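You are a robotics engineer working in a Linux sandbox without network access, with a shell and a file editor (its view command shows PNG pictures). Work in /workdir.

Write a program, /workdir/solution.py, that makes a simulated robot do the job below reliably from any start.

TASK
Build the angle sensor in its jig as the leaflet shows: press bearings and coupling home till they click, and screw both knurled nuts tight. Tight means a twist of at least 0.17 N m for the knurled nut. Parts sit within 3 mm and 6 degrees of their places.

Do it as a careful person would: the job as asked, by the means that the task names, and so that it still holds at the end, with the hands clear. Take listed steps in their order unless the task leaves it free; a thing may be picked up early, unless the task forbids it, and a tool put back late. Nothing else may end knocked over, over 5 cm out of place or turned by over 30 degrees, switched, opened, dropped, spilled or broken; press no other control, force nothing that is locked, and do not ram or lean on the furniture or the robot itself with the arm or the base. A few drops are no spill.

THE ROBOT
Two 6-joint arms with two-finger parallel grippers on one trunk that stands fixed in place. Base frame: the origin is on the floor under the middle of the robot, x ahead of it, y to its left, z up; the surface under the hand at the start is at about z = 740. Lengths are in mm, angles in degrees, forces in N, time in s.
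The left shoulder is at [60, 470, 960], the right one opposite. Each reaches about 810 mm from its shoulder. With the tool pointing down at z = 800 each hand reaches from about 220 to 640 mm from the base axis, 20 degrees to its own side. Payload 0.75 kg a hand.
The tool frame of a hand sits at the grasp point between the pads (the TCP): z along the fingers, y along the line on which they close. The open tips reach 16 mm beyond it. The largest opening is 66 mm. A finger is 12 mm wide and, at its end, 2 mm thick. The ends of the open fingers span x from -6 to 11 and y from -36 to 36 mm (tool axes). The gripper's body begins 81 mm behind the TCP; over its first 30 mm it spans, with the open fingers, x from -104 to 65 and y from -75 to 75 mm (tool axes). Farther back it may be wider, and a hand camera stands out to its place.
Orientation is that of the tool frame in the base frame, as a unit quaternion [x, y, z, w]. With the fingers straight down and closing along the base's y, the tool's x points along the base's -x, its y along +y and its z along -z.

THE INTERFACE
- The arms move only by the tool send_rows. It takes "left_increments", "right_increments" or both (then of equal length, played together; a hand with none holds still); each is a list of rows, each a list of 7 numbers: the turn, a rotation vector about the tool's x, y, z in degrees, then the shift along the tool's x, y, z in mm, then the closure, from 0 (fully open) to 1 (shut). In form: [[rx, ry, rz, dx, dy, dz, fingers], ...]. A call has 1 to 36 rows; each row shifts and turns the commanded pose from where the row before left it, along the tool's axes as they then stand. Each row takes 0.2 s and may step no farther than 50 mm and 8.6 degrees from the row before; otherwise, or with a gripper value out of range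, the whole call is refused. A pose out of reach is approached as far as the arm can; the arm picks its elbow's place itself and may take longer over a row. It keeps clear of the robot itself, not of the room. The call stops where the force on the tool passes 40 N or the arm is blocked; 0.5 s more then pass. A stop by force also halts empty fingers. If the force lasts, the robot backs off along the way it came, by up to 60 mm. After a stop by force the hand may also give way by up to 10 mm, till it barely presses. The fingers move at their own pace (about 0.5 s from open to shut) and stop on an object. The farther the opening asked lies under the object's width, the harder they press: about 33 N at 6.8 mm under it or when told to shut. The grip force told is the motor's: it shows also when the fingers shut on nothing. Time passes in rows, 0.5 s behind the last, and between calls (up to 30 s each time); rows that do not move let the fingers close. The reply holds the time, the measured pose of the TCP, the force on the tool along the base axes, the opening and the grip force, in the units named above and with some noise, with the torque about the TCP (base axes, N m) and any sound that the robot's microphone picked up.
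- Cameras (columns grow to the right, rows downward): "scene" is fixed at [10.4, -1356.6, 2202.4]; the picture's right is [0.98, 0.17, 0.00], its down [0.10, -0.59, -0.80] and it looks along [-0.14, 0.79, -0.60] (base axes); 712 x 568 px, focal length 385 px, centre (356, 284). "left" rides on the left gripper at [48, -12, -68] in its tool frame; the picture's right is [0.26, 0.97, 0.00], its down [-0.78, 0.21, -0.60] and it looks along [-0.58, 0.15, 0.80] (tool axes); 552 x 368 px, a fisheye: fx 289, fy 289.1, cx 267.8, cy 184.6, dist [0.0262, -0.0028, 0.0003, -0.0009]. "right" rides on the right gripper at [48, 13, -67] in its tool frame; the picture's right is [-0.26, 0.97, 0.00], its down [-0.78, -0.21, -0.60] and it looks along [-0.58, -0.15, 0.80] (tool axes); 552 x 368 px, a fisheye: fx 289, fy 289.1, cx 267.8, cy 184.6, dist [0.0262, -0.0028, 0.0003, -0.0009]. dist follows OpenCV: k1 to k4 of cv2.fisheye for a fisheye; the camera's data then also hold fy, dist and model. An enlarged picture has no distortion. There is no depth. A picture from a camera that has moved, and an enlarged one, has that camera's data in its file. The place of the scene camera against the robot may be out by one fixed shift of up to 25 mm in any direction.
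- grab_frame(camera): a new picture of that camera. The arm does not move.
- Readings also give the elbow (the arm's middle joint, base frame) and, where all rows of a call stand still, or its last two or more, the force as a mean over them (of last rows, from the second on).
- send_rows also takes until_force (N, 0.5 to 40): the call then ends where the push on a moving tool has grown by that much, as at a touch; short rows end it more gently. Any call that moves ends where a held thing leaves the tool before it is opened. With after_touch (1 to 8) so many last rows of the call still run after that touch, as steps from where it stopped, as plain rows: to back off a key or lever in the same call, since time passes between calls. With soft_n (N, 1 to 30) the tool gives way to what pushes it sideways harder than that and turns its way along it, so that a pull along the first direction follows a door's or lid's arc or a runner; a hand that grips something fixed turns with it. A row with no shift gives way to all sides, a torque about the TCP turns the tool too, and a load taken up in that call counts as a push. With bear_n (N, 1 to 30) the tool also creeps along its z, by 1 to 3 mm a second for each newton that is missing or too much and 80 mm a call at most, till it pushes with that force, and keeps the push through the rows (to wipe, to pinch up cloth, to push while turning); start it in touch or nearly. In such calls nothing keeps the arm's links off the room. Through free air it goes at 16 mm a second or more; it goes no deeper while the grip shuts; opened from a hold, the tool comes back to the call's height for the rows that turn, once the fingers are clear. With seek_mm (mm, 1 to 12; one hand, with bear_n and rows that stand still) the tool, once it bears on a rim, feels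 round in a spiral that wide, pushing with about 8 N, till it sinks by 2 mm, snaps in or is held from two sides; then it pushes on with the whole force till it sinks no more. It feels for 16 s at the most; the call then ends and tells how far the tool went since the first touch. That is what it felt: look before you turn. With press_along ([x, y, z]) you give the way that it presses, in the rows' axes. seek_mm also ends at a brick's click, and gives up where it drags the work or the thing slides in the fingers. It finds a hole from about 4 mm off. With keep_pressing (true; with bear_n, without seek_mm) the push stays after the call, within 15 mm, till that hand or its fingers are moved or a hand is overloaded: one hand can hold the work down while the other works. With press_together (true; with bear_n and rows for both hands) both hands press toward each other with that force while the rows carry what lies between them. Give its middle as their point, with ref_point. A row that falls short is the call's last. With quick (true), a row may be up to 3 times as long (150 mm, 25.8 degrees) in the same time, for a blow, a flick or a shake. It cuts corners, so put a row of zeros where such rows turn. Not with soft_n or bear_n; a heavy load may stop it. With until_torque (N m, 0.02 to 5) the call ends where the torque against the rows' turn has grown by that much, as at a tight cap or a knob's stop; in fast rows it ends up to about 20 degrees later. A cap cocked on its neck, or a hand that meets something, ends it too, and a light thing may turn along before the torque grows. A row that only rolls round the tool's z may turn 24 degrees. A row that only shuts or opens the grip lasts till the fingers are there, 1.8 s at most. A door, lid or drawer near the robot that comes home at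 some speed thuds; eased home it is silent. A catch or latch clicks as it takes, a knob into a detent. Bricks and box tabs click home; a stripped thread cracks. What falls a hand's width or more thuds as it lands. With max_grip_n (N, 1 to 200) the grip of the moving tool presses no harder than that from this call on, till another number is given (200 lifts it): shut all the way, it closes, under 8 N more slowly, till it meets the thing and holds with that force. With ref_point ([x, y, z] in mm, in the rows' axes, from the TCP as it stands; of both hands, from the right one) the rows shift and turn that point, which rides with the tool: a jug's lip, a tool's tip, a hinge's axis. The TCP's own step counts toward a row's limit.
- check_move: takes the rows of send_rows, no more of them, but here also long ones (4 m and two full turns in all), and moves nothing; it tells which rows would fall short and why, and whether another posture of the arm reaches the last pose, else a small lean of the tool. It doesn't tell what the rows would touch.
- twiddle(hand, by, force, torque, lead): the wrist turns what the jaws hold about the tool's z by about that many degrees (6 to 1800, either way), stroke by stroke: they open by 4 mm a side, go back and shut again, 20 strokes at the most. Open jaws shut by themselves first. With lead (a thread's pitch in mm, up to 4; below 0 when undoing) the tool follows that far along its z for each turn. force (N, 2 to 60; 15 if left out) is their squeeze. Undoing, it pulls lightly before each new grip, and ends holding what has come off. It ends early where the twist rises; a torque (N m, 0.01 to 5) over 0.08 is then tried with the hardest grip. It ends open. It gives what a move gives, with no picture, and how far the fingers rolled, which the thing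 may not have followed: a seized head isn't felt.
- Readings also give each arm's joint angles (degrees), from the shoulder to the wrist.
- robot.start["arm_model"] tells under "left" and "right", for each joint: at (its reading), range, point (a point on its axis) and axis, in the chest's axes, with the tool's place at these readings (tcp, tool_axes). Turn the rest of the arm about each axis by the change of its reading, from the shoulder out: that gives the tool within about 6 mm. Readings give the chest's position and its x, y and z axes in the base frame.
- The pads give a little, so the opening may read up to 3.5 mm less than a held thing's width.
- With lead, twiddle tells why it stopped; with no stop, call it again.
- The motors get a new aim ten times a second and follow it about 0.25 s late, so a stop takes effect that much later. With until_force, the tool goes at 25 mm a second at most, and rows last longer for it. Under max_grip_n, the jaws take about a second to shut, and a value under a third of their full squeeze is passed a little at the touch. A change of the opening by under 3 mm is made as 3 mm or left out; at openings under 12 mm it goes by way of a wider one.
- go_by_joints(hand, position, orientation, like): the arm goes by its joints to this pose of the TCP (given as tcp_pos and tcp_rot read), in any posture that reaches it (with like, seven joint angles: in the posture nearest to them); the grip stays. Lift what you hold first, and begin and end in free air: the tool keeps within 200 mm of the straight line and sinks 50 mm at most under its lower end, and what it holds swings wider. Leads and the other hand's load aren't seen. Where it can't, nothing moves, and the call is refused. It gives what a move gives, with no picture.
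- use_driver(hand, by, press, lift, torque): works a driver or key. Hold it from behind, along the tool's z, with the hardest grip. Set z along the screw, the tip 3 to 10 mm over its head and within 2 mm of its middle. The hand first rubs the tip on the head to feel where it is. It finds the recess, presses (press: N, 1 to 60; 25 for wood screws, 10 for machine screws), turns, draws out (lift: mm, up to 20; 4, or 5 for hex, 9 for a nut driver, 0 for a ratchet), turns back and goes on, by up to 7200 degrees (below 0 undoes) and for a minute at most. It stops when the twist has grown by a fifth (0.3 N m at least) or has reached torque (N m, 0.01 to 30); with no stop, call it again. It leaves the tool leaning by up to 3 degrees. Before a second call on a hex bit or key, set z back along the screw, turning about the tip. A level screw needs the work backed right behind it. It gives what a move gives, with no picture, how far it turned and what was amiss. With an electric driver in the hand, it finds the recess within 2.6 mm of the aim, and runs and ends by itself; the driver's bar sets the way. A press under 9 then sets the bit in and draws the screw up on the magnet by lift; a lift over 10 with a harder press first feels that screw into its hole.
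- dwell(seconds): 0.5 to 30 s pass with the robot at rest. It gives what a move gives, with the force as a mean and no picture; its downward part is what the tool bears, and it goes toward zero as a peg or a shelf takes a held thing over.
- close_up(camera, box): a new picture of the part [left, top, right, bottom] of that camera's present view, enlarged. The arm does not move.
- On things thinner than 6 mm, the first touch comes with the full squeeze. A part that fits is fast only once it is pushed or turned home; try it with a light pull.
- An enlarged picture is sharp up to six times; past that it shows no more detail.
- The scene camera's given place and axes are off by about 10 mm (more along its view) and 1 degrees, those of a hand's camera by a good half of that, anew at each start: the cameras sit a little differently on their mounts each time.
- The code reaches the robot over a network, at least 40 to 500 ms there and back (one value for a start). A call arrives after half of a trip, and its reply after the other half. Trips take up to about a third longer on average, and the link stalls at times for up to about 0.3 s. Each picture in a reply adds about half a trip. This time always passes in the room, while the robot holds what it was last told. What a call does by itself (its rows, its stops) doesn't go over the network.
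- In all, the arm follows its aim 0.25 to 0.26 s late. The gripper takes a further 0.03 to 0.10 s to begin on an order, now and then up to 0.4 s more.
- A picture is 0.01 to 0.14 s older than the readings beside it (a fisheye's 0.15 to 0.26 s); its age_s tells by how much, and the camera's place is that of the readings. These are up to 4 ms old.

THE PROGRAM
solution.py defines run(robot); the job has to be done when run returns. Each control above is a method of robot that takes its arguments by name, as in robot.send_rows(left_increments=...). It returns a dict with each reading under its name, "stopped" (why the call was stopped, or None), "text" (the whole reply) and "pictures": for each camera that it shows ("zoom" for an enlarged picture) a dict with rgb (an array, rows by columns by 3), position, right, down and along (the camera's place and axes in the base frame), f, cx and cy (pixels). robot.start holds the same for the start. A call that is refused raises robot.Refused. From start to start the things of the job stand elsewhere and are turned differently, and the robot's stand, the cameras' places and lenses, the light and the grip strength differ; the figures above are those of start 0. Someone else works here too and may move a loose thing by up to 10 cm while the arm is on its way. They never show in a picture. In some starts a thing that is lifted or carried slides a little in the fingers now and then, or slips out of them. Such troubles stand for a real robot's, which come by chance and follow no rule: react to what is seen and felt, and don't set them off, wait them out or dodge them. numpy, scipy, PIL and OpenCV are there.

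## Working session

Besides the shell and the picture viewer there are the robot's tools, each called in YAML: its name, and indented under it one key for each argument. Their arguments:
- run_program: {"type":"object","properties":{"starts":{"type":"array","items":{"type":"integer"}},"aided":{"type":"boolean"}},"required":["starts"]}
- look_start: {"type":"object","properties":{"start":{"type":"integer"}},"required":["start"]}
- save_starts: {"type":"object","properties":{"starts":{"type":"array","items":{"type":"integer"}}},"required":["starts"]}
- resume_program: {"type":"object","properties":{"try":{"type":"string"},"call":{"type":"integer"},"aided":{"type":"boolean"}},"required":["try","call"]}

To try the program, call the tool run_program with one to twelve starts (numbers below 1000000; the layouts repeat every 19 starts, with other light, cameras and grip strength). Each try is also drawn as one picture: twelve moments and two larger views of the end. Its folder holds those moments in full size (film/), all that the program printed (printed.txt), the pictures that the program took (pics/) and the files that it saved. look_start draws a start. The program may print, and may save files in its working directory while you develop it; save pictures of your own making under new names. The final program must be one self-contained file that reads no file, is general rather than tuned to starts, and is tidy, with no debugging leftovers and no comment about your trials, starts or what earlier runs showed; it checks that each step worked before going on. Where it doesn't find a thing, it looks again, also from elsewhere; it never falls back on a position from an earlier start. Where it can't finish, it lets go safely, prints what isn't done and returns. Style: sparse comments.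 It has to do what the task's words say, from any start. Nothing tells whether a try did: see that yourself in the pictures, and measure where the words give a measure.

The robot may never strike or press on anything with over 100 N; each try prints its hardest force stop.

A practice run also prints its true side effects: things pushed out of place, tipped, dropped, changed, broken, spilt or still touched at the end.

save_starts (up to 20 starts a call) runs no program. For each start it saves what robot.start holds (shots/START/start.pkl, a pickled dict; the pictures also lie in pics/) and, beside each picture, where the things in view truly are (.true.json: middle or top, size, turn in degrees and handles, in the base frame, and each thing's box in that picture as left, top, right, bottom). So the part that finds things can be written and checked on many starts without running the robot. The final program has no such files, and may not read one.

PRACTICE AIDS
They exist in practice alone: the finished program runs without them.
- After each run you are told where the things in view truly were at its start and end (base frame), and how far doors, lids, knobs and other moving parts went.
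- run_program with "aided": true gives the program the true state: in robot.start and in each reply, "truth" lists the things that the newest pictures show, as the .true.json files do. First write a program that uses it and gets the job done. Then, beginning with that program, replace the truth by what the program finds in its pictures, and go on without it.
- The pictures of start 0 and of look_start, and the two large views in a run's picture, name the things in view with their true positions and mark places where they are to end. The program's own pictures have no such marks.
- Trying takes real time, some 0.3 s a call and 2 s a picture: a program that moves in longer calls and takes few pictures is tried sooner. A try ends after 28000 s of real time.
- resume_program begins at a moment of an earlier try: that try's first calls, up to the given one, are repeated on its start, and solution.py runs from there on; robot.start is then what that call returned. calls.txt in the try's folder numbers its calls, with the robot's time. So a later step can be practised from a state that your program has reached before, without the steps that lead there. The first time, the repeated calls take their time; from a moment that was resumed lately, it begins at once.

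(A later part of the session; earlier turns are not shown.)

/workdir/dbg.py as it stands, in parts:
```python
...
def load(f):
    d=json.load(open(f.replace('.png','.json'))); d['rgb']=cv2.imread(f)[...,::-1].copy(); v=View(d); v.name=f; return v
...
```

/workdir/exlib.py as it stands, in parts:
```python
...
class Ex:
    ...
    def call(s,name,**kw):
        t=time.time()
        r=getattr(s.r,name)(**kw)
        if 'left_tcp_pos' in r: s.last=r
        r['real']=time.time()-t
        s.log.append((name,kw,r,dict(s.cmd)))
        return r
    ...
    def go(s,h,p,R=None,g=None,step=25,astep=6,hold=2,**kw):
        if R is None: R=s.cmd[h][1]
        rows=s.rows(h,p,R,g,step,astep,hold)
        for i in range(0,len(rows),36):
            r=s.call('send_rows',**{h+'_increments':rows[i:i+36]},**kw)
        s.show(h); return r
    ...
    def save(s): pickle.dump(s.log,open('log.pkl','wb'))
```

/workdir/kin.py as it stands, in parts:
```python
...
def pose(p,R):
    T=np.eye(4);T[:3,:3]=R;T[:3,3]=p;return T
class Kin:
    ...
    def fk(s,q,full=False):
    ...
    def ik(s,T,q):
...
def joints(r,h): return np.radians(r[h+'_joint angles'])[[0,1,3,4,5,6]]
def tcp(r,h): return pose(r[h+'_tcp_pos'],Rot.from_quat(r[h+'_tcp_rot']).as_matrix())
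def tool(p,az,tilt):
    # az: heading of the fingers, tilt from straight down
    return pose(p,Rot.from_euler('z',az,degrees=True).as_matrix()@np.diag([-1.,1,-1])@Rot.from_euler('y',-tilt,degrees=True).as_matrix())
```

```bash
cd /workdir; head -c 5000 runs/006_start0/printed.txt | cut -c1-400; cat > id2.py <<'E'
from kin import *
import pickle
np.set_printoptions(precision=2,suppress=True,linewidth=200)
L=pickle.load(open(f'runs/006_start0/log.pkl','rb'))
h='left';K=Kin(L[0][2],h); q0=None
for n,kw,r,c in L[:95]:
    if n not in('send_rows','dwell'): continue
    q=joints(r,h); qm,e=K.ik(tcp(r,h),q); qc,e2=K.ik(pose(*c[h]),q)
    if q0 is None: q0=qc; print(np.degrees(q0))
    _,J,_,_=K.fk(qm,True); J[:3]/=1000
    F=r.get(h+'_mean force',r[h+'_contact_force'])
    tau=J.T@np.r_[F,r[h+'_torque']]
    print('%.2f'%np.degrees(qc-q0)[1],np.degrees(qm-q0),np.degrees(q-q0).round(1),'tau',tau,F)
E
python id2.py
```

```text
left t 4.0 cmd [500.  30. 850.] err [-1.7  0.9  1.7] rot [0.16 0.18 0.11] F [-2.6, 4.3, 0.5] w 65.9 0.1 None real 1.4
clock: 4.0
left_tcp_pos: [498.3, 30.9, 851.7]
left_tcp_rot: [0.361, 0.896, -0.096, 0.238]
left_contact_force: [-2.6, 4.3, 0.5]
left_mean force: [-3.85, 3.71, 0.97]
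left_torque: [0.11, 0.09, 0.0]
left_grip_width: 65.9
left_gripper_force: 0.1
left_joint angles: [45.3, 42.1, 0.0, 71.0, -1.1, 37.3, 2.1]
left_elbow: [232.8, 295.9, 1142.8]
right_tcp_pos: [378.7, -280.2, 1010.2]
right_tcp_rot: [0.0, 1.0, -0.003, -0.004]
right_contact_force: [0.6, 0.3, 0.6]
right_mean force: [0.48, 0.47, 0.39]
right_torque: [-0.05, 0.02, 0.0]
right_grip_width: 65.9
right_gripper_force: 0.0
right_joint angles: [30.8, 3.3, 0.0, 95.6, 0.0, 81.8, 30.7]
right_elbow: [126.1, -431.1, 1256.0]
left joints allow a turn about the tool's z of: [170.0, -170.0]
chest position: [-0.0, -0.1, 960.0]
chest axes: [[1.0, 0.0, 0.0], [0.0, 1.0, 0.0], [0.0, 0.0, 1.0]]
clock: 84.3
left_tcp_pos: [500.5, 27.7, 854.0]
left_tcp_rot: [0.362, 0.895, -0.101, 0.24]
left_contact_force: [-2.6, 2.4, -0.3]
left_mean force: [-2.6, 2.56, 0.44]
left_torque: [-0.05, -0.1, 0.0]
left_grip_width: 65.9
left_gripper_force: 0.1
left_joint angles: [45.2, 42.5, 0.0, 69.9, -0.3, 37.4, 1.2]
left_elbow: [233.9, 295.2, 1141.0]
right_tcp_pos: [378.8, -279.8, 1010.6]
right_tcp_rot: [0.0, 1.0, -0.001, -0.004]
right_contact_force: [0.5, 0.3, -0.5]
right_mean force: [0.02, -0.06, -0.05]
right_torque: [-0.01, 0.0, 0.0]
right_grip_width: 65.9
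right_gripper_force: 0.1
right_joint angles: [30.8, 3.3, 0.0, 95.5, 0.2, 81.8, 30.7]
right_elbow: [126.1, -431.1, 1256.0]
chest position: [-0.0, -0.1, 960.0]
chest axes: [[1.0, 0.0, 0.0], [0.0, 1.0, 0.0], [0.0, 0.0, 1.0]]
left t 85.1 cmd [500.  30. 870.] err [ -2.8   0.8 -16.6] rot [ 0.94  1.49 -0.34] F [-1.5, 1.6, -1.5] w 65.9 0.1 None real 0.3
left t 85.9 cmd [500.  30. 850.] err [-0.1 -2.3  4.2] rot [-0.22  0.19 -0.34] F [1.7, -1.3, 1.4] w 65.9 0.0 None real 0.3
left t 87.5 cmd [500.  30. 850.] err [-0.2 -2.3  3. ] rot [-0.22  0.19 -0.34] F [0.9, -0.8, 0.9] w 65.9 0.0 None real 0.6
left t 88.3 cmd [500.  30. 830.] err [ 0.6 -3.3 10. ] rot [-0.63 -0.16 -0.29] F [0.5, -0.6, 1.9] w 65.9 0.0 None real 0.5
left t 89.1 cmd [500.  30. 850.] err [ -3.    0.3 -13.4] rot [ 0.63  1.1  -0.26] F [1.6, -1.7, -1.5] w 65.9 0.0 None real 0.3
left t 90.7 cmd [500.  30. 850.] err [ -3.3   0.4 -13.2] rot [ 0.63  1.1  -0.26] F [0.9, -1.6, -1.2] w 65.9 0.1 None real 0.5
left t 91.5 cmd [520.  30. 850.] err [-3.  -1.7  4.2] rot [-0.27  0.06 -0.37] F [-5.2, 4.6, -0.3] w 65.9 0.0 None real 0.3
left t 92.3 cmd [500.  30. 850.] err [ -1.    2.3 -20.5] rot [ 1.23  1.91 -0.27] F [5.0, -4.7, -2.0] w 65.9 0.0 None real 0.3
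left t 93.9 cmd [500.  30. 850.] err [ -1.8   2.3 -20.1] rot [ 1.23  1.91 -0.27] F [5.7, -4.8, -1.8] w 65.9 0.1 None real 0.5
left t 94.7 cmd [480.  30. 850.] err [ -0.8   1.4 -17.8] rot [ 1.13  1.68 -0.29] F [4.9, -5.4, -2.1] w 65.9 0.1 None real 0.5
left t 95.5 cmd [500.  30. 850.] err [-1.9  0.1  3. ] rot [-0.22  0.19 -0.34] F [-4.0, 5.6, 0.0] w 65.9 0.0 None real 0.3
left t 97.0 cmd [500.  30. 850.] err [-0.9 -0.7  4.2] rot [-0.4   0.11 -0.3 ] F [-3.9, 3.7, 0.3] w 65.9 0.0 None real 0.6
left t 97.8 cmd [500.  50. 850.] err [ -3.4  -0.9 -18.6] rot [ 1.16  1.67 -0.39] F [4.4, -5.6, -2.3] w 65.9 0.1 None real 0.3
left t 98.7 cmd [500.  30. 850.] err [-3.3 -0.2  0.9] rot [-0.34  0.35 -0.17] F [-3.9, 3.8, -0.2] w 65.9 0.1 None real 0.3
left t 100.2 cmd [500.  30. 850.] err [-3.1 -0.5  1.2] rot [-0.39  0.29 -0.02] F [-4.8, 4.2, 0.2] w 65.9 0.1 None real 0.6
left t 101.0 cmd [500.  10. 850.] err [-1.6  0.8  3.6] rot [-0.45  0.16 -0.05] F [-4.1, 4.8, 0.2] w 65.9 0.2 None real 0.5
left t 101.9 cmd [500.  30. 850.] err [ -5.    0.2 -20.8] rot [ 1.26  1.78 -0.13] F [5.3, -5.5, -2.0] w 65.9 0.0 None real 0.4
left t 103.5 cmd [500.  30. 850.] err [ -5.3   0.3 -19.6] rot [ 1.15  1.58 -0.  ] F [4.8, -4.5, -0.4] w 65.9 0.2 None real 0.6
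left t 104.6 cmd [500.  30. 870.] err [ -5.6   1.7 -25.7] rot [ 1.45  1.94 -0.12] F [0.1, -0.5, -3.0] w 65.9 0.1 None real 0.5
left t 105.8 cmd [500.  30. 850.] err [-1.5 -1.4 -4.5] rot [ 0.14  0.55 -0.19] F [2.3, -3.0, 1.0] w 65.9 0.0 None real 0.5
left t 107.4 cmd [500.  30. 850.] err [-1.6 -1.3 -4.8] rot [ 0.12  0.59 -0.04] F [1.3, -1.5, 0.3] w 65.9 0.0 None real 0.8
left t 108.6 cmd [500.  30. 830.] err [ 1.2 -4.   7.5] rot [-0.55 -0.19 -0.16] F [0.3, -0.1, 1.3] w 65.9 0.0 None real 0.5
left t 109.8 cmd [500.  30. 850.] err [ -2.9   0.1 -16. ] rot [ 0.65  1.24 -0.13] F [0.6, -0.2, -0.9] w 65.9 0.1 None real 0.5
left t 111.4 cmd [500.  30. 850.] err [ -3.   -0.1 -15.5] rot [ 0.61  1.14 -0.11] F [-0.5, -0.7, -0.9] w 65.9 0.0 None real 0.6
left t 112.6 cmd [520.  30. 850.] err [-1.8 -2.2  2.5] rot [-0.39  0.14 -0.25] F [-5.5, 4.9, -0.7] w 65.9 0.0 None real 0.5
left t 113.8 cmd [500.  30. 850.] err [ -1.2   2.5 -22.5] rot [ 1.13  1.83 -0.05] F [5.7, -5.0, -1.4] w 65.9 0.1 None real 0.7
left t 115.4 cmd [500.  30. 850.] err
[45.19 42.51 70.63 -0.98 36.92  1.77]
0.00 [ 0.08 -0.4   0.32 -0.12  0.33  0.26] [ 0.1 -0.4  0.4 -0.1  0.4  0.3] tau [ 0.06  0.12  1.33  0.01  0.97 -0.01] [-3.85, 3.71, 0.97]
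-0.00 [ 0.09 -0.39  0.31 -0.27  0.25  0.53] [ 0.1 -0.4  0.3 -0.1  0.4  0.3] tau [ 0.14 -0.02  1.17 -0.01  0.88 -0.02] [-3.72, 3.41, 1.09]
-0.25 [-0.1  -0.35  0.15  0.36  0.03 -0.75] [-0.1 -0.4  0.3  0.5 -0.  -0.8] tau [ 0.29  0.1   0.73  0.02  0.57 -0.02] [-2.25, 1.59, 0.57]
-0.50 [-0.33 -0.37  0.17  0.55  0.03 -1.1 ] [-0.3 -0.4  0.2  0.6 -0.  -1.1] tau [0.07 0.21 1.06 0.06 0.68 0.03] [-3.07, 2.85, 0.38]
-0.75 [-0.33 -0.31  0.09 -0.16  0.03 -0.91] [-0.3 -0.4  0.2 -0.2 -0.  -0.9] tau [ 0.1   0.02 -0.01  0.07 -0.    0.03] [-0.02, -0.22, -0.02]
-1.00 [-0.32 -0.35  0.45 -0.68 -0.54 -0.71] [-0.3 -0.4  0.5 -0.5 -0.6 -0.9] tau [ 0.02 -0.6  -1.11  0.06 -0.53  0.05] [2.47, -2.57, 0.58]
-1.25 [-0.59 -0.37  0.86 -0.43 -1.   -1.77] [-0.6 -0.4  0.9 -0.5 -1.1 -1.8] tau [ 0.2  -0.28 -1.13  0.01 -0.64  0.  ] [2.94, -3.39, -0.16]
-1.50 [-0.67 -0.4   1.   -0.72 -1.14 -1.82] [-0.7 -0.4  1.  -0.6 -1.1 -1.9] tau [ 0.07 -0.29 -0.89  0.04 -0.5   0.03] [2.23, -2.4, -0.03]
-1.75 [-0.79 -0.4   0.98 -1.37 -1.26 -1.88] [-0.8 -0.4  1.  -1.5 -1.2 -1.7] tau [-0.08 -0.09 -0.92  0.01 -0.54  0.02] [2.97, -2.7, -0.38]
-2.00 [-0.87 -0.41  1.43 -1.35 -1.45 -1.97] [-0.9 -0.4  1.5 -1.5 -1.6 -1.8] tau [ 0.01 -0.21 -1.4  -0.02 -0.82 -0.  ] [4.16, -4.05, -0.5]
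-2.25 [-0.98 -0.43  1.58 -1.41 -1.62 -2.68] [-1.  -0.5  1.7 -1.5 -1.7 -2.5] tau [ 0.05  0.21 -1.26  0.02 -0.86  0.02] [4.43, -4.41, -1.34]
-2.50 [-1.13 -0.53  2.37 -2.14 -2.46 -2.58] [-1.1 -0.5  2.4 -2.1 -2.4 -2.6] tau [ 0.03  0.35 -1.16  0.02 -0.88  0.01] [4.27, -4.09, -1.72]
-2.50 [-1.14 -0.55  2.33 -2.13 -2.39 -2.6 ] [-1.1 -0.6  2.4 -2.1 -2.4 -2.6] tau [ 0.13  0.67 -0.55  0.03 -0.56 -0.01] [2.88, -2.95, -1.92]
-2.25 [-1.13 -0.59  2.26 -1.87 -2.11 -2.62] [-1.1 -0.6  2.3 -1.9 -2.1 -2.7] tau [0.05 1.25 0.91 0.01 0.22 0.  ] [-0.76, 0.58, -2.08]
-2.00 [-1.16 -0.64  1.86 -1.42 -1.69 -2.48] [-1.1 -0.6  1.9 -1.5 -1.7 -2.4] tau [ 0.    0.85  0.61 -0.03  0.26 -0.02] [-0.2, 0.18, -1.16]
-1.75 [-1.05 -0.7   1.82 -0.84 -1.64 -2.49] [-1.  -0.6  1.8 -0.9 -1.7 -2.3] tau [0.04 0.72 0.77 0.04 0.29 0.01] [-1.22, 1.11, -1.02]
-1.50 [-0.9  -0.65  1.7  -0.92 -1.61 -2.01] [-0.9 -0.7  1.8 -0.8 -1.7 -2.2] tau [-0.07  0.73  0.77 -0.06  0.28 -0.05] [-1.03, 1.25, -1.05]
-1.25 [-0.71 -0.65  1.53 -0.68 -1.19 -1.57] [-0.7 -0.7  1.6 -0.8 -1.2 -1.5] tau [-0.08  0.64  0.84 -0.04  0.35 -0.01] [-1.46, 1.58, -0.81]
-1.00 [-0.56 -0.69  1.21 -0.62 -1.02 -1.25] [-0.6 -0.7  1.2 -0.6 -1.  -1.3] tau [-0.07  0.54  1.    0.01  0.49  0.01] [-2.15, 2.25, -0.48]
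-0.75 [-0.58 -0.67  1.09 -0.17 -0.79 -1.41] [-0.6 -0.7  1.1 -0.2 -0.8 -1.3] tau [-0.01  0.55  1.36 -0.04  0.72 -0.04] [-3.32, 3.35, -0.24]
-0.50 [-0.41 -0.62  0.89  0.11 -0.62 -1.42] [-0.4 -0.6  1.  -0.  -0.7 -1.3] tau [ 0.11  0.7   1.51 -0.05  0.83 -0.07] [-3.56, 3.4, -0.36]
-0.25 [-0.25 -0.66  0.23 -0.04  0.14 -0.53] [-0.3 -0.6  0.2  0.1  0.2 -0.7] tau [ 0.01  0.24  1.45 -0.05  0.88 -0.05] [-4.2, 4.23, 0.46]
-0.00 [-0.11 -0.38 -0.07  0.5   0.36 -0.59] [-0.1 -0.4  0.1  0.6  0.3 -0.6] tau [-0.18  0.22  1.51 -0.07  0.93 -0.03] [-4.27, 4.69, 0.55]
0.25 [ 0.08 -0.26 -0.06  0.61  0.35  0.06] [ 0.1 -0.3 -0.   0.6  0.3  0.1] tau [ 0.04  0.3   1.49 -0.05  0.89 -0.03] [-4.3, 4.23, 0.36]
0.50 [ 0.19 -0.05 -0.19  1.08  0.43  0.25] [ 0.2 -0.1 -0.1  1.1  0.3  0.2] tau [-0.09  0.2   1.34 -0.    0.82  0.01] [-3.85, 4.12, 0.5]
0.75 [ 0.28  0.36 -0.84  1.28  1.28  0.04] [ 0.3  0.3 -0.7  1.2  1.2  0.2] tau [-0.18  0.37  1.68 -0.09  1.02 -0.05] [-4.47, 5.06, 0.43]
1.00 [ 0.42  0.42 -0.79  1.44  1.29  0.6 ] [ 0.5  0.4 -0.8  1.2  1.3  0.8] tau [-0.13  0.37  1.47 -0.09  0.93 -0.05] [-3.73, 4.2, 0.4]
1.25 [ 0.54  0.82 -1.19  1.51  1.44  1.06] [ 0.5  0.8 -1.1  1.7  1.5  0.8] tau [-0.13  0.15  1.45 -0.07  0.89 -0.05] [-4.24, 4.77, 0.67]
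1.50 [ 0.57  1.14 -1.57  2.37  1.74  0.71] [ 0.6  1.1 -1.5  2.2  1.7  0.8] tau [ 0.14  0.19  1.45 -0.03  0.91 -0.04] [-4.45, 4.34, 0.65]
1.75 [ 0.77  1.37 -1.75  2.32  1.85  1.46] [ 0.8  1.3 -1.6  2.3  1.7  1.4] tau [-0.01  0.1   1.24 -0.03  0.76 -0.01] [-3.88, 4.04, 0.61]
2.00 [ 0.97  1.32 -1.6   2.45  1.64  1.69] [ 1.   1.3 -1.6  2.3  1.7  1.8] tau [-0.17 -0.1   0.61 -0.07  0.5  -0.03] [-1.78, 2.32, 0.82]
2.00 [ 0.98  1.33 -1.57  2.45  1.6   1.7 ] [ 1.   1.3 -1.6  2.3  1.7  1.8] tau [-0.21 -0.39  0.35 -0.05  0.36  0.  ] [-1.55, 2.1, 1.14]
1.75 [ 0.98  1.36 -1.62  2.45  1.63  1.7 ] [ 1.   1.4 -1.6  2.3  1.7  1.8] tau [ 0.17  0.29  1.24 -0.    0.74 -0.02] [-3.63, 3.45, 0.3]
1.50 [ 0.87  1.41 -1.8   2.1   1.97  1.21] [ 0.9  1.4 -1.8  2.1  2.   1.2] tau [-0.15  0.26  0.88  0.04  0.59  0.06] [-2.05, 2.41, 0.27]
1.25 [ 0.73  1.4  -1.89  2.04  2.11  1.11] [ 0.7  1.4 -1.8  2.   2.   1.1] tau [-0.   -0.12  0.35  0.01  0.32  0.01] [-1.21, 1.27, 0.63]
1.00 [ 0.68  1.43 -1.83  1.66  1.95  0.78] [ 0.7  1.4 -1.8  1.7  1.9  0.7] tau [ 0.08 -0.4  -0.47  0.04 -0.16  0.03] [0.77, -1.02, 0.58]
0.75 [ 0.53  1.39 -1.17  1.51  1.18  0.61] [ 0.5  1.4 -1.2  1.5  1.2  0.6] tau [ 0.18 -0.3  -1.03  0.05 -0.58 -0.  ] [2.61, -3.07, -0.11]
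0.50 [ 0.36  1.42 -1.    1.2   1.08 -0.12] [ 0.3  1.4 -0.9  1.2  1.  -0.2] tau [ 0.11 -0.58 -1.3  -0.04 -0.72 -0.05] [2.98, -3.21, 0.2]
0.25 [ 0.2   1.37 -0.71  1.2   0.61 -0.32] [ 0.2  1.4 -0.6  1.2  0.6 -0.4] tau [ 0.08 -0.3  -1.29 -0.   -0.79  0.01] [3.47, -3.77, -0.41]
-0.00 [ 0.11  1.3  -0.33  0.89  0.18 -0.48] [ 0.1  1.4 -0.4  0.8  0.2 -0.5] tau [ 0.12 -0.09 -1.26  0.06 -0.79  0.03] [3.77, -4.12, -0.78]
-0.25 [-0.01  1.28 -0.26  0.44  0.05 -0.57] [ 0.   1.3 -0.3  0.4  0.2 -0.5] tau [ 0.18  0.06 -1.15  0.08 -0.77  0.02] [3.62, -4.04, -1.04]
-0.50 [-0.03  1.25 -0.25 -0.25  0.15 -0.26] [-0.1  1.3 -0.3 -0.1  0.2 -0.5] tau [ 0.16  0.34 -0.58  0.01 -0.51 -0.02] [2.25, -2.57, -1.27]
-0.75 [-0.24  1.23  0.21  0.14 -0.35 -0.86] [-0.2  1.2  0.2 -0.1 -0.3 -0.6] tau [-0.08  0.05 -1.47  0.   -0.97  0.03] [4.91, -4.75, -1.27]
-1.00 [-0.34  1.18  0.53 -0.35 -0.82 -1.06] [-0.4  1.2  0.6 -0.2 -0.8 -1.2] tau [ 0.11  0.05 -1.49  0.07 -0.95  0.03] [4.84, -5.05, -1.23]
-1.25 [-0.55  0.95  0.77 -0.1  -1.06 -1.96] [-0.5  1.   0.7 -0.3 -1.  -1.8] tau [ 0.08  0.11 -1.55  0.06 -1.02  0.03] [5.14, -5.24, -1.45]
-1.50 [-0.55  0.85  0.8  -1.04 -1.07 -1.71] [-0.6  0.8  0.9 -0.9 -1.1 -1.9] tau [ 0.22  0.1  -1.51  0.07 -1.01  0.03] [4.81, -5.23, -1.41]
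-1.75 [-0.72  0.76  0.81 -1.46 -1.08 -1.87] [-0.7  0.7  0.9 -1.5 -1.1 -1.9] tau [ 0.03  0.33 -1.18  0.05 -0.84  0.03] [4.44, -4.36, -1.61]
-2.00 [-0.94  0.48  0.88 -1.43 -1.12 -2.06] [-1.   0.5  0.9 -1.4 -1.1 -2.1] tau [ 0.17  0.61 -0.83  0.01 -0.75 -0.01] [3.55, -3.78, -2.06]
-2.25 [-1.06  0.14  1.32 -1.69 -1.47 -2.52] [-1.1  0.2  1.3 -1.5 -1.4 -2.7] tau [ 0.12  0.32 -1.37  0.01 -0.94 -0.01] [5.01, -5.02, -1.66]
-2.50 [-1.22 -0.4   1.98 -1.59 -2.1  -2.94] [-1.2 -0.4  2.1 -1.7 -2.1 -2.8] tau [ 0.16  0.3  -1.43  0.11 -1.    0.08] [4.99, -5.2, -1.71]
-2.50 [-1.24 -0.45  2.02 -1.57 -2.08 -2.97] [-1.2 -0.5  2.1 -1.7 -2.1 -2.8] tau [ 0.19  0.29 -1.09  0.08 -0.8   0.04] [3.78, -4.06, -1.49]
-2.00 [-1.13 -0.5   1.86 -1.33 -1.6  -2.46] [-1.1 -0.5  1.9 -1.4 -1.7 -2.4] tau [-0.01  1.02  0.61 -0.06  0.17 -0.05] [0.06, 0.01, -1.63]
-1.50 [-0.97 -0.5   1.71 -0.84 -1.51 -2.24] [-1.  -0.5  1.8 -0.8 -1.7 -2.4] tau [-0.09  0.88  0.98 -0.04  0.4  -0.02] [-1.41, 1.57, -1.18]
-1.00 [-0.66 -0.6   1.27 -0.66 -1.13 -1.43] [-0.7 -0.5  1.2 -0.6 -1.  -1.6] tau [ 0.12  0.54  0.87 -0.04  0.42 -0.07] [-1.85, 1.66, -0.54]
-0.50 [-0.33 -0.5   0.1  -0.22  0.1  -0.88] [-0.3 -0.5  0.2 -0.3 -0.  -0.8] tau [ 0.12  0.38  1.33  0.01  0.78 -0.01] [-3.68, 3.37, 0.13]
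-0.00 [-0.07 -0.2  -0.38  0.76  0.39 -0.6 ] [-0.1 -0.2 -0.3  0.7  0.4 -0.6] tau [-0.11  0.38  1.62 -0.05  0.97 -0.01] [-4.41, 4.64, 0.31]
-0.00 [-0.05 -0.13 -0.55  0.75  0.49 -0.58] [ 0.  -0.2 -0.5  0.7  0.4 -0.6] tau [-0.    0.36  1.44  0.    0.87  0.01] [-3.99, 3.98, 0.26]
-0.00 [-0.05 -0.12 -0.58  0.74  0.5  -0.57] [ 0.  -0.1 -0.5  0.7  0.4 -0.6] tau [ 0.03  0.11  1.05 -0.03  0.65 -0.03] [-3.25, 3.24, 0.45]
-0.00 [-0.02 -0.07 -0.66  0.72  0.53 -0.53] [ 0.  -0.1 -0.6  0.7  0.5 -0.6] tau [-0.02  0.09  0.89 -0.05  0.56 -0.04] [-2.68, 2.78, 0.4]
-0.00 [-0.02 -0.03 -0.71  0.72  0.54 -0.53] [ 0.  -0.  -0.7  0.7  0.5 -0.6] tau [ 0.02  0.01  0.78 -0.03  0.48 -0.02] [-2.6, 2.56, 0.44]
-1.63 [-0.04  0.01 -1.32  0.89  3.02 -0.85] [ 0.  -0.  -1.2  0.7  2.9 -0.6] tau [ 0.01  1.06  1.09 -0.    0.43 -0.03] [-1.5, 1.6, -1.5]
-0.00 [ 0.03 -0.05 -0.76  0.68  0.79 -0.68] [ 0.  -0.  -0.7  0.7  0.7 -0.6] tau [-0.19 -0.99 -1.03 -0.04 -0.4   0.01] [1.7, -1.3, 1.4]
-0.00 [ 0.03  0.03 -0.68  0.67  0.61 -0.66] [ 0.  -0.  -0.6  0.7  0.5 -0.6] tau [-0.19 -0.93 -0.93 -0.04 -0.34 -0.01] [1.55, -1.09, 1.35]
1.79 [ 0.04  1.18  0.05  0.67 -1.79 -0.58] [ 0.   1.2 -0.   0.7 -1.7 -0.6] tau [ 0.03 -1.16 -0.82  0.02 -0.21  0.01] [0.5, -0.6, 1.9]
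-0.00 [ 0.05  1.27 -0.05  0.66  0.01 -0.55] [ 0.   1.2  0.1  0.7 -0.1 -0.6] tau [ 0.01  0.54 -0.24  0.01 -0.36  0.02] [1.6, -1.7, -1.5]
-0.00 [ 0.06  1.19  0.05  0.65 -0.02 -0.52] [ 0.   1.2  0.1  0.7 -0.  -0.6] tau [ 0.11  0.76  0.11 -0.02 -0.18 -0.04] [0.85, -1.03, -1.68]
```

```bash
cd /workdir; cat > ex5.py <<'E'
def run(robot):
    e=Ex(robot); h='left'; K=Kin(robot.start,h)
    def row(v,n=2):
        r=e.call('send_rows',left_increments=[list(v)+[0]]+[[0]*7]*n)
        print(v,r['left_tcp_pos'],r['left_tcp_rot'],r['left_joint angles'],r['left_contact_force'])
    try:
        T=tool([500,30,850],-44,30); e.go(h,T[:3,3],T[:3,:3],hold=4)
        for v,n in (([0,0,0,0,.001,0],5),([0,0,0,0,.2,0],20),([.1,0,0,0,0,0],20),([0,0,0,0,0,.2],20),([0,.1,0,0,0,0],20),([0,0,.1,0,0,0],12),([0,0,0,0,-.6,0],15)):
            for i in range(n): row(v)
            print()
    finally:
        e.save()
E
cat kin.py exlib.py ex5.py > solution.py
```

```text
(no output)
```

run_program:
  starts: [0]
  aided: true

```text
start 0: the program ran to its end; ended at 139 s after 113 calls; force stops 0; side effects: none; picture: runs/007_start0/film.png
truly, at the start (base frame, mm): red coil middle [402.0, 259.0, 759.0], turned -60.0 degrees; yellow coil middle [421.0, 349.0, 759.0], turned -60.0 degrees; blue coil middle [368.0, 318.0, 759.0], turned -60.0 degrees; red coil middle [490.0, 232.0, 759.0], turned -60.0 degrees; yellow coil middle [437.0, 201.0, 759.0], turned -60.0 degrees; blue coil middle [456.0, 291.0, 759.0], turned -60.0 degrees; sensor rotor middle [543.0, -230.0, 784.0], turned -68.0 degrees; brass collar middle [497.0, -303.0, 751.0], turned -68.0 degrees; bearing bridge middle [635.0, -268.0, 752.0], turned -68.0 degrees; white pillar middle [581.0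, -323.0, 767.0], turned -68.0 degrees; white pillar middle [602.0, -373.0, 767.0], turned -68.0 degrees; knurled nut middle [517.0, -351.0, 753.0], turned -68.0 degrees; ball bearing middle [531.0, 289.0, 750.0], turned -60.0 degrees; knurled nut middle [539.0, -403.0, 753.0], turned -68.0 degrees; shaft coupling middle [475.0, -249.0, 759.0], turned -68.0 degrees; rotor parts holder middle [565.0, -297.0, 748.0], turned -68.0 degrees
truly, at the end (base frame, mm): red coil middle [402.0, 259.0, 759.0], turned -60.0 degrees; yellow coil middle [421.0, 349.0, 759.0], turned -60.0 degrees; blue coil middle [368.0, 318.0, 759.0], turned -60.0 degrees; red coil middle [490.0, 232.0, 759.0], turned -60.0 degrees; yellow coil middle [437.0, 201.0, 759.0], turned -60.0 degrees; blue coil middle [456.0, 291.0, 759.0], turned -60.0 degrees; sensor rotor middle [543.0, -230.0, 784.0], turned -68.0 degrees; brass collar middle [497.0, -303.0, 751.0], turned -68.0 degrees; bearing bridge middle [635.0, -268.0, 752.0], turned -68.0 degrees; white pillar middle [581.0, -323.0, 767.0], turned -68.0 degrees; white pillar middle [602.0, -373.0, 767.0], turned -68.0 degrees; knurled nut middle [517.0, -351.0, 753.0], turned -68.0 degrees; ball bearing middle [531.0, 289.0, 750.0], turned -60.0 degrees; knurled nut middle [539.0, -403.0, 753.0], turned -68.0 degrees; shaft coupling middle [475.0, -249.0, 759.0], turned -68.0 degrees; stator plate middle [540.0, 0.0, 784.0], turned -90.0 degrees
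.2] [-3.1, 2.1, 0.5]
[0, 0, 0.1, 0, 0, 0] [504.0, 29.0, 850.3] [0.372, 0.895, -0.108, 0.22] [44.1, 44.1, 0.0, 67.1, 3.5, 40.7, -3.2] [-1.1, 1.4, 1.5]
[0, 0, 0.1, 0, 0, 0] [504.1, 29.2, 850.0] [0.372, 0.895, -0.108, 0.22] [44.1, 44.1, 0.0, 67.1, 3.5, 40.7, -3.2] [-0.3, 1.1, 0.5]
[0, 0, 0.1, 0, 0, 0] [504.3, 29.6, 849.7] [0.374, 0.895, -0.106, 0.22] [44.1, 44.1, 0.0, 67.1, 3.3, 40.7, -3.4] [-0.4, 1.0, 0.3]
[0, 0, 0.1, 0, 0, 0] [504.3, 29.7, 849.5] [0.374, 0.895, -0.106, 0.22] [44.1, 44.1, 0.0, 67.1, 3.3, 40.7, -3.4] [-0.5, 1.0, 1.0]

[0, 0, 0, 0, -0.6, 0] [504.2, 29.8, 849.3] [0.375, 0.894, -0.106, 0.22] [44.1, 44.1, 0.0, 67.1, 3.2, 40.7, -3.4] [0.2, 0.6, 0.8]
[0, 0, 0, 0, -0.6, 0] [503.4, 29.5, 849.2] [0.376, 0.894, -0.106, 0.219] [44.1, 44.1, 0.0, 67.1, 3.2, 40.7, -3.4] [0.9, -1.7, 1.5]
[0, 0, 0, 0, -0.6, 0] [503.2, 29.5, 848.8] [0.376, 0.894, -0.106, 0.219] [44.1, 44.1, 0.0, 67.2, 3.2, 40.7, -3.4] [1.2, 0.0, 0.6]
[0, 0, 0, 0, -0.6, 0] [502.7, 29.1, 848.0] [0.376, 0.894, -0.105, 0.219] [44.2, 44.2, 0.0, 67.2, 3.1, 40.7, -3.4] [1.6, -2.5, 0.2]
[0, 0, 0, 0, -0.6, 0] [502.1, 28.6, 848.0] [0.377, 0.894, -0.105, 0.218] [44.3, 44.2, 0.0, 67.3, 3.0, 40.7, -3.2] [0.4, 0.4, 0.3]
[0, 0, 0, 0, -0.6, 0] [502.0, 28.6, 847.8] [0.377, 0.894, -0.105, 0.218] [44.3, 44.2, 0.0, 67.3, 3.0, 40.7, -3.2] [-0.6, -0.1, 1.0]
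[0, 0, 0, 0, -0.6, 0] [500.8, 27.7, 847.6] [0.377, 0.894, -0.105, 0.218] [44.5, 44.2, 0.0, 67.3, 2.9, 40.7, -2.9] [-1.1, 0.6, 0.2]
[0, 0, 0, 0, -0.6, 0] [500.7, 27.6, 847.5] [0.377, 0.894, -0.105, 0.218] [44.5, 44.2, 0.0, 67.3, 2.9, 40.7, -2.9] [-0.2, 1.0, 0.1]
[0, 0, 0, 0, -0.6, 0] [499.8, 26.6, 847.3] [0.377, 0.894, -0.105, 0.218] [44.7, 44.2, 0.0, 67.3, 2.7, 40.7, -2.7] [-1.1, 1.3, 0.5]
[0, 0, 0, 0, -0.6, 0] [499.6, 26.4, 847.2] [0.377, 0.894, -0.105, 0.218] [44.7, 44.2, 0.0, 67.3, 2.7, 40.7, -2.6] [-0.4, 0.9, 0.0]
[0, 0, 0, 0, -0.6, 0] [499.5, 26.2, 847.1] [0.377, 0.894, -0.105, 0.217] [44.7, 44.2, 0.0, 67.2, 2.7, 40.7, -2.6] [-1.8, 0.6, 0.8]
[0, 0, 0, 0, -0.6, 0] [499.3, 26.1, 847.0] [0.377, 0.894, -0.105, 0.217] [44.8, 44.2, 0.0, 67.2, 2.7, 40.7, -2.6] [0.7, 0.6, 0.3]
[0, 0, 0, 0, -0.6, 0] [499.0, 25.8, 847.1] [0.377, 0.894, -0.105, 0.217] [44.8, 44.2, 0.0, 67.2, 2.6, 40.7, -2.6] [-0.6, 1.3, 0.6]
[0, 0, 0, 0, -0.6, 0] [497.9, 24.8, 846.9] [0.377, 0.894, -0.104, 0.218] [44.9, 44.3, 0.0, 67.3, 2.6, 40.7, -2.4] [-0.6, 0.2, 0.5]
[0, 0, 0, 0, -0.6, 0] [497.6, 24.6, 846.8] [0.377, 0.894, -0.104, 0.218] [45.0, 44.3, 0.0, 67.3, 2.5, 40.7, -2.3] [-1.4, 0.6, 0.3]
```

```bash
cd /workdir; cat runs/007_start0/printed.txt | sed 's/^\[[^]]*\]//; s/, / /g' | cut -c1-110
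```

```text
left t 4.0 cmd [500.  30. 850.] err [-1.6  0.7  1.6] rot [-0.25  0.35 -0.  ] F [-2.9 4.6 0.5] w 65.9 0.1 None 
 [498.6 30.6 851.7] [0.361 0.896 -0.1 0.238] [45.2 42.1 0.0 71.0 -0.5 37.0 1.5] [-3.3 2.5 0.7]
 [498.9 30.4 851.9] [0.361 0.896 -0.1 0.239] [45.1 42.1 0.0 71.0 -0.5 37.0 1.5] [-4.0 4.1 0.6]
 [498.9 30.2 852.1] [0.361 0.896 -0.1 0.239] [45.1 42.1 0.0 70.9 -0.5 37.0 1.5] [-3.4 2.9 0.3]
 [499.1 30.1 852.2] [0.361 0.896 -0.1 0.239] [45.1 42.1 0.0 70.9 -0.5 37.0 1.5] [-2.9 2.1 0.1]
 [499.2 30.0 852.2] [0.361 0.896 -0.1 0.239] [45.1 42.2 0.0 70.9 -0.5 37.0 1.5] [-3.1 2.8 0.0]

 [499.4 29.9 852.1] [0.361 0.896 -0.1 0.24] [45.1 42.2 0.0 70.8 -0.5 37.0 1.5] [-2.8 1.9 1.1]
 [499.3 30.0 852.2] [0.361 0.896 -0.1 0.24] [45.1 42.2 0.0 70.8 -0.5 37.0 1.5] [-2.8 1.5 1.2]
 [499.4 30.0 852.1] [0.361 0.896 -0.1 0.24] [45.1 42.2 0.0 70.8 -0.5 37.0 1.5] [-2.9 2.1 0.8]
 [499.4 29.9 852.0] [0.361 0.896 -0.1 0.24] [45.1 42.2 0.0 70.8 -0.5 36.9 1.5] [-1.6 0.9 0.3]
 [499.4 29.9 851.9] [0.361 0.896 -0.1 0.24] [45.1 42.3 0.0 70.8 -0.5 36.9 1.5] [-0.3 0.5 0.2]
 [499.4 29.9 851.7] [0.361 0.896 -0.1 0.24] [45.1 42.3 0.0 70.8 -0.5 36.9 1.5] [-0.6 0.4 0.0]
 [499.5 29.8 851.7] [0.361 0.896 -0.1 0.24] [45.1 42.3 0.0 70.7 -0.5 36.9 1.5] [-3.2 3.7 0.2]
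 [499.7 29.6 852.2] [0.361 0.896 -0.1 0.24] [45.1 42.3 0.0 70.6 -0.5 37.0 1.5] [-4.2 3.2 0.1]
 [500.1 29.6 852.2] [0.361 0.896 -0.1 0.24] [45.1 42.3 0.0 70.5 -0.4 37.1 1.5] [-4.1 4.3 0.8]
 [500.3 29.6 852.2] [0.361 0.896 -0.1 0.24] [45.1 42.3 0.0 70.5 -0.4 37.1 1.5] [-2.5 2.2 0.3]
 [500.4 29.5 852.2] [0.36 0.896 -0.1 0.24] [45.1 42.4 0.0 70.5 -0.4 37.1 1.5] [-1.9 2.1 0.8]
 [500.4 29.6 852.1] [0.361 0.896 -0.1 0.24] [45.1 42.4 0.0 70.5 -0.4 37.1 1.4] [-0.4 -0.3 -0.1]
 [500.5 29.7 851.9] [0.361 0.896 -0.1 0.24] [45.1 42.4 0.0 70.5 -0.4 37.1 1.4] [-0.9 0.5 -0.1]
 [500.5 29.8 851.7] [0.361 0.896 -0.1 0.24] [45.1 42.4 0.0 70.5 -0.4 37.1 1.4] [-0.9 1.2 0.7]
 [500.4 29.8 851.6] [0.361 0.896 -0.1 0.24] [45.1 42.4 0.0 70.5 -0.4 37.1 1.3] [-0.5 1.4 0.5]
 [501.2 30.6 851.5] [0.361 0.896 -0.1 0.24] [44.9 42.4 0.0 70.5 -0.3 37.1 1.2] [-1.1 2.0 0.4]
 [501.3 30.6 851.5] [0.361 0.896 -0.1 0.24] [44.9 42.5 0.0 70.4 -0.3 37.1 1.2] [-2.6 2.2 0.2]
 [501.3 30.6 851.4] [0.361 0.896 -0.1 0.24] [44.9 42.5 0.0 70.4 -0.3 37.1 1.2] [1.7 -1.0 1.2]
 [501.2 30.8 851.1] [0.361 0.896 -0.1 0.239] [44.9 42.5 0.0 70.5 -0.3 37.1 1.2] [1.1 -1.1 1.5]
 [501.2 30.8 851.0] [0.361 0.896 -0.1 0.239] [44.9 42.5 0.0 70.5 -0.3 37.1 1.2] [-1.6 1.9 0.3]

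 [501.3 30.9 851.0] [0.361 0.896 -0.1 0.239] [44.9 42.5 0.0 70.5 -0.3 37.1 1.1] [-0.8 0.2 0.5]
 [501.4 31.0 850.8] [0.361 0.896 -0.1 0.239] [44.9 42.5 0.0 70.5 -0.3 37.1 1.1] [-1.1 -0.7 0.9]
 [501.4 31.0 850.8] [0.361 0.896 -0.1 0.239] [44.9 42.5 0.0 70.5 -0.3 37.1 1.1] [-1.7 1.9 0.6]
 [501.1 31.2 850.5] [0.365 0.895 -0.101 0.237] [44.8 42.5 0.0 70.4 0.4 37.3 0.0] [-3.2 3.3 0.1]
 [501.2 31.2 850.7] [0.365 0.895 -0.101 0.237] [44.8 42.5 0.0 70.4 0.5 37.3 0.0] [-3.0 2.9 -0.4]
 [500.8 30.2 850.6] [0.365 0.895 -0.105 0.236] [44.7 42.6 0.0 70.4 1.1 37.2 -0.3] [0.0 0.0 0.7]
 [501.2 30.7 850.6] [0.365 0.895 -0.105 0.236] [44.7 42.6 0.0 70.4 1.1 37.2 -0.4] [-1.3 1.9 0.8]
 [501.3 30.7 850.5] [0.365 0.895 -0.105 0.236] [44.7 42.6 0.0 70.4 1.1 37.2 -0.4] [-0.2 0.2 0.1]
 [501.3 30.5 850.6] [0.365 0.895 -0.105 0.236] [44.6 42.6 0.0 70.4 1.1 37.2 -0.4] [-0.4 -0.1 0.0]
 [501.2 30.5 850.6] [0.364 0.895 -0.108 0.234] [44.5 42.6 0.0 70.4 1.9 37.2 -1.0] [0.0 -0.5 1.7]
 [501.5 30.7 850.4] [0.364 0.895 -0.108 0.234] [44.5 42.6 0.0 70.4 1.9 37.1 -1.0] [1.5 -2.0 0.5]
 [501.4 30.9 850.1] [0.364 0.895 -0.108 0.234] [44.5 42.6 0.0 70.5 1.9 37.1 -1.0] [0.5 -2.0 0.2]
 [501.4 31.3 849.6] [0.364 0.895 -0.108 0.234] [44.5 42.6 0.0 70.5 1.9 37.1 -1.0] [1.5 -1.1 1.0]
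 [501.3 31.4 849.4] [0.364 0.895 -0.108 0.234] [44.5 42.6 0.0 70.5 1.9 37.1 -1.0] [-0.3 -0.5 -0.6]
 [501.4 31.3 849.4] [0.367 0.894 -0.112 0.233] [44.2 42.6 0.0 70.5 3.2 37.1 -2.5] [-0.3 0.6 1.3]
 [501.4 31.4 849.4] [0.367 0.894 -0.112 0.233] [44.2 42.6 0.0 70.5 3.2 37.1 -2.5] [-1.3 -0.6 0.9]
 [501.5 31.5 849.3] [0.367 0.894 -0.112 0.233] [44.2 42.6 0.0 70.5 3.2 37.1 -2.5] [0.0 0.2 -0.6]
 [501.5 31.5 849.2] [0.367 0.894 -0.112 0.233] [44.2 42.6 0.0 70.5 3.2 37.0 -2.5] [0.3 -0.2 0.4]
 [501.5 31.5 849.1] [0.367 0.894 -0.112 0.233] [44.2 42.6 0.0 70.5 3.2 37.0 -2.5] [-0.2 1.1 0.1]
 [501.1 30.9 849.2] [0.366 0.894 -0.115 0.232] [44.1 42.7 0.0 70.5 3.9 37.0 -2.9] [-2.4 1.9 0.3]

 [501.2 30.9 849.3] [0.366 0.894 -0.116 0.231] [44.1 42.7 0.0 70.5 3.9 37.0 -2.9] [-2.8 1.9 1.1]
 [501.7 31.2 849.3] [0.366 0.894 -0.116 0.232] [44.1 42.7 0.0 70.4 3.9 37.0 -3.0] [-2.3 1.5 0.3]
 [502.2 31.3 849.5] [0.366 0.894 -0.116 0.232] [44.0 42.7 0.0 70.4 4.0 37.0 -3.1] [-1.7 1.5 0.3]
 [502.3 31.3 849.4] [0.366 0.894 -0.116 0.232] [44.0 42.7 0.0 70.4 4.0 37.0 -3.1] [-2.2 1.0 0.6]
 [502.3 31.3 849.3] [0.366 0.894 -0.116 0.232] [44.0 42.7 0.0 70.4 4.0 37.0 -3.1] [-0.7 -0.3 0.4]
 [502.4 31.3 849.4] [0.366 0.894 -0.116 0.232] [44.0 42.7 0.0 70.4 4.0 37.0 -3.1] [-2.5 2.5 0.4]
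 [502.5 31.2 849.5] [0.366 0.894 -0.116 0.232] [44.0 42.7 0.0 70.4 4.0 37.0 -3.1] [-2.2 2.2 0.3]
 [502.7 31.1 849.5] [0.366 0.894 -0.116 0.232] [44.0 42.7 0.0 70.3 4.0 37.0 -3.1] [-2.4 2.2 0.3]
 [502.7 31.1 849.8] [0.365 0.894 -0.116 0.232] [44.0 42.8 0.0 70.3 4.0 37.0 -3.1] [-2.9 2.0 0.1]
 [502.8 31.1 849.8] [0.365 0.894 -0.116 0.232] [44.0 42.8 0.0 70.2 4.0 37.0 -3.1] [-2.4 2.0 -0.3]
 [502.8 31.0 849.8] [0.365 0.894 -0.116 0.233] [44.0 42.8 0.0 70.2 4.0 37.0 -3.1] [-2.0 1.9 0.8]
 [502.8 30.9 849.8] [0.366 0.893 -0.117 0.233] [44.0 42.8 0.0 70.2 4.0 37.0 -3.1] [-1.1 1.4 -0.3]
 [502.8 30.8 849.7] [0.366 0.893 -0.117 0.233] [44.0 42.8 0.0 70.2 4.0 37.0 -3.1] [-0.7 1.2 0.4]
 [502.8 30.8 849.6] [0.366 0.893 -0.117 0.233] [44.0 42.8 0.0 70.2 4.0 37.0 -3.1] [-0.7 1.5 1.0]
 [502.8 30.7 849.5] [0.366 0.893 -0.117 0.233] [44.0 42.9 0.0 70.2 4.0 37.0 -3.1] [-1.2 1.9 0.9]
 [502.9 30.6 849.5] [0.366 0.893 -0.117 0.233] [44.0 42.9 0.0 70.2 4.0 37.0 -3.1] [-2.0 2.5 0.1]
 [503.0 30.3 849.6] [0.366 0.893 -0.117 0.233] [44.0 42.9 0.0 70.1 4.0 37.0 -3.1] [-4.5 3.2 0.6]
 [503.1 30.3 849.6] [0.366 0.893 -0.117 0.233] [44.0 42.9 0.0 70.1 4.0 37.0 -3.1] [-3.3 1.9 0.7]
 [503.2 30.2 849.6] [0.366 0.893 -0.117 0.233] [44.0 42.9 0.0 70.0 4.0 37.0 -3.1] [-3.1 2.8 0.1]
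 [503.1 30.0 849.5] [0.365 0.894 -0.116 0.233] [44.0 42.9 0.0 70.0 4.0 37.0 -3.1] [0.1 0.8 0.1]

 [503.0 30.0 849.3] [0.365 0.894 -0.116 0.233] [44.0 43.0 0.0 70.1 4.0 37.0 -3.0] [0.6 0.0 1.1]
 [502.2 31.0 848.8] [0.366 0.895 -0.114 0.229] [44.0 43.0 0.0 69.9 3.8 37.7 -2.9] [-3.9 4.1 -0.1]
 [503.3 30.0 851.0] [0.366 0.894 -0.115 0.231] [44.0 43.0 0.0 69.5 3.8 37.8 -2.9] [-3.9 4.0 0.7]
 [503.4 29.9 851.0] [0.366 0.894 -0.115 0.231] [44.0 43.0 0.0 69.4 3.8 37.8 -2.9] [-1.2 1.7 0.8]
 [503.4 29.9 850.8] [0.366 0.894 -0.115 0.231] [44.0 43.0 0.0 69.4 3.8 37.8 -2.9] [-1.8 2.2 0.9]
 [503.4 29.8 850.7] [0.366 0.894 -0.115 0.231] [44.0 43.1 0.0 69.4 3.8 37.8 -2.9] [-1.9 2.5 1.3]
 [503.0 30.5 849.9] [0.366 0.895 -0.113 0.229] [44.0 43.1 0.0 69.3 3.7 38.2 -2.9] [-4.4 4.9 0.8]
 [503.2 30.4 849.9] [0.366 0.895 -0.113 0.229] [44.0 43.2 0.0 69.3 3.7 38.2 -2.9] [-3.6 4.6 0.8]
 [503.3 30.3 850.0] [0.366 0.895 -0.113 0.229] [44.0 43.2 0.0 69.2 3.7 38.2 -2.9] [-3.7 3.7 0.6]
 [503.1 30.6 849.8] [0.366 0.895 -0.113 0.228] [44.0 43.2 0.0 69.2 3.7 38.4 -2.9] [-4.7 3.4 0.2]
 [503.4 30.6 850.9] [0.367 0.896 -0.111 0.226] [44.0 43.3 0.0 68.7 3.5 39.1 -2.7] [-4.1 5.4 0.0]
 [503.5 30.4 851.0] [0.367 0.896 -0.111 0.226] [44.0 43.3 0.0 68.6 3.5 39.1 -2.7] [-4.6 4.5 -0.3]
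 [503.4 30.4 850.3] [0.367 0.896 -0.111 0.225] [44.1 43.4 0.0 68.5 3.5 39.1 -2.7] [-3.7 4.9 0.7]
 [503.5 30.2 850.3] [0.367 0.896 -0.111 0.226] [44.1 43.4 0.0 68.5 3.5 39.1 -2.7] [-4.5 3.7 0.1]
 [503.5 30.2 850.3] [0.367 0.896 -0.111 0.226] [44.1 43.5 0.0 68.5 3.5 39.1 -2.7] [-2.1 2.1 0.6]
 [503.1 30.8 849.8] [0.367 0.896 -0.11 0.224] [44.1 43.5 0.0 68.4 3.3 39.4 -2.5] [-3.1 3.7 0.3]
 [503.1 30.6 849.8] [0.367 0.896 -0.11 0.224] [44.1 43.5 0.0 68.4 3.3 39.5 -2.5] [-3.7 3.3 1.7]
 [503.1 30.5 849.9] [0.367 0.896 -0.11 0.224] [44.1 43.5 0.0 68.3 3.3 39.5 -2.5] [-4.0 4.0 0.9]
 [503.0 29.9 850.6] [0.367 0.898 -0.109 0.219] [44.1 43.8 0.0 67.4 3.5 40.6 -2.5] [-5.1 4.2 1.1]
 [503.1 29.8 850.7] [0.367 0.897 -0.11 0.218] [44.1 43.9 0.0 67.4 3.5 40.7 -2.5] [-4.0 3.5 0.2]

 [503.2 29.7 850.7] [0.367 0.897 -0.11 0.218] [44.1 43.9 0.0 67.3 3.5 40.7 -2.5] [-3.5 3.3 -0.4]
 [503.3 29.6 850.7] [0.367 0.897 -0.11 0.218] [44.1 43.9 0.0 67.3 3.5 40.7 -2.5] [-3.8 3.5 0.7]
 [503.3 29.6 850.8] [0.367 0.897 -0.11 0.218] [44.1 43.9 0.0 67.2 3.5 40.8 -2.6] [-5.0 4.8 0.1]
 [504.3 28.8 851.1] [0.371 0.895 -0.11 0.221] [44.1 43.9 0.0 67.2 3.6 40.5 -3.2] [0.6 0.7 1.6]
 [504.0 29.2 850.6] [0.372 0.895 -0.109 0.219] [44.1 44.0 0.0 67.2 3.5 40.6 -3.2] [-2.9 2.5 -0.2]
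 [504.0 29.2 850.6] [0.372 0.895 -0.109 0.219] [44.1 44.0 0.0 67.1 3.5 40.7 -3.2] [-1.9 1.7 1.0]
 [504.0 28.9 850.6] [0.372 0.895 -0.109 0.219] [44.1 44.0 0.0 67.1 3.5 40.7 -3.2] [-2.3 2.3 0.5]
 [504.0 28.9 850.5] [0.372 0.895 -0.108 0.22] [44.1 44.0 0.0 67.1 3.5 40.7 -3.2] [-3.1 2.1 0.5]
 [504.0 29.0 850.3] [0.372 0.895 -0.108 0.22] [44.1 44.1 0.0 67.1 3.5 40.7 -3.2] [-1.1 1.4 1.5]
 [504.1 29.2 850.0] [0.372 0.895 -0.108 0.22] [44.1 44.1 0.0 67.1 3.5 40.7 -3.2] [-0.3 1.1 0.5]
 [504.3 29.6 849.7] [0.374 0.895 -0.106 0.22] [44.1 44.1 0.0 67.1 3.3 40.7 -3.4] [-0.4 1.0 0.3]
 [504.3 29.7 849.5] [0.374 0.895 -0.106 0.22] [44.1 44.1 0.0 67.1 3.3 40.7 -3.4] [-0.5 1.0 1.0]

 [504.2 29.8 849.3] [0.375 0.894 -0.106 0.22] [44.1 44.1 0.0 67.1 3.2 40.7 -3.4] [0.2 0.6 0.8]
 [503.4 29.5 849.2] [0.376 0.894 -0.106 0.219] [44.1 44.1 0.0 67.1 3.2 40.7 -3.4] [0.9 -1.7 1.5]
 [503.2 29.5 848.8] [0.376 0.894 -0.106 0.219] [44.1 44.1 0.0 67.2 3.2 40.7 -3.4] [1.2 0.0 0.6]
 [502.7 29.1 848.0] [0.376 0.894 -0.105 0.219] [44.2 44.2 0.0 67.2 3.1 40.7 -3.4] [1.6 -2.5 0.2]
 [502.1 28.6 848.0] [0.377 0.894 -0.105 0.218] [44.3 44.2 0.0 67.3 3.0 40.7 -3.2] [0.4 0.4 0.3]
 [502.0 28.6 847.8] [0.377 0.894 -0.105 0.218] [44.3 44.2 0.0 67.3 3.0 40.7 -3.2] [-0.6 -0.1 1.0]
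 [500.8 27.7 847.6] [0.377 0.894 -0.105 0.218] [44.5 44.2 0.0 67.3 2.9 40.7 -2.9] [-1.1 0.6 0.2]
 [500.7 27.6 847.5] [0.377 0.894 -0.105 0.218] [44.5 44.2 0.0 67.3 2.9 40.7 -2.9] [-0.2 1.0 0.1]
 [499.8 26.6 847.3] [0.377 0.894 -0.105 0.218] [44.7 44.2 0.0 67.3 2.7 40.7 -2.7] [-1.1 1.3 0.5]
 [499.6 26.4 847.2] [0.377 0.894 -0.105 0.218] [44.7 44.2 0.0 67.3 2.7 40.7 -2.6] [-0.4 0.9 0.0]
 [499.5 26.2 847.1] [0.377 0.894 -0.105 0.217] [44.7 44.2 0.0 67.2 2.7 40.7 -2.6] [-1.8 0.6 0.8]
 [499.3 26.1 847.0] [0.377 0.894 -0.105 0.217] [44.8 44.2 0.0 67.2 2.7 40.7 -2.6] [0.7 0.6 0.3]
 [499.0 25.8 847.1] [0.377 0.894 -0.105 0.217] [44.8 44.2 0.0 67.2 2.6 40.7 -2.6] [-0.6 1.3 0.6]
 [497.9 24.8 846.9] [0.377 0.894 -0.104 0.218] [44.9 44.3 0.0 67.3 2.6 40.7 -2.4] [-0.6 0.2 0.5]
 [497.6 24.6 846.8] [0.377 0.894 -0.104 0.218] [45.0 44.3 0.0 67.3 2.5 40.7 -2.3] [-1.4 0.6 0.3]
```

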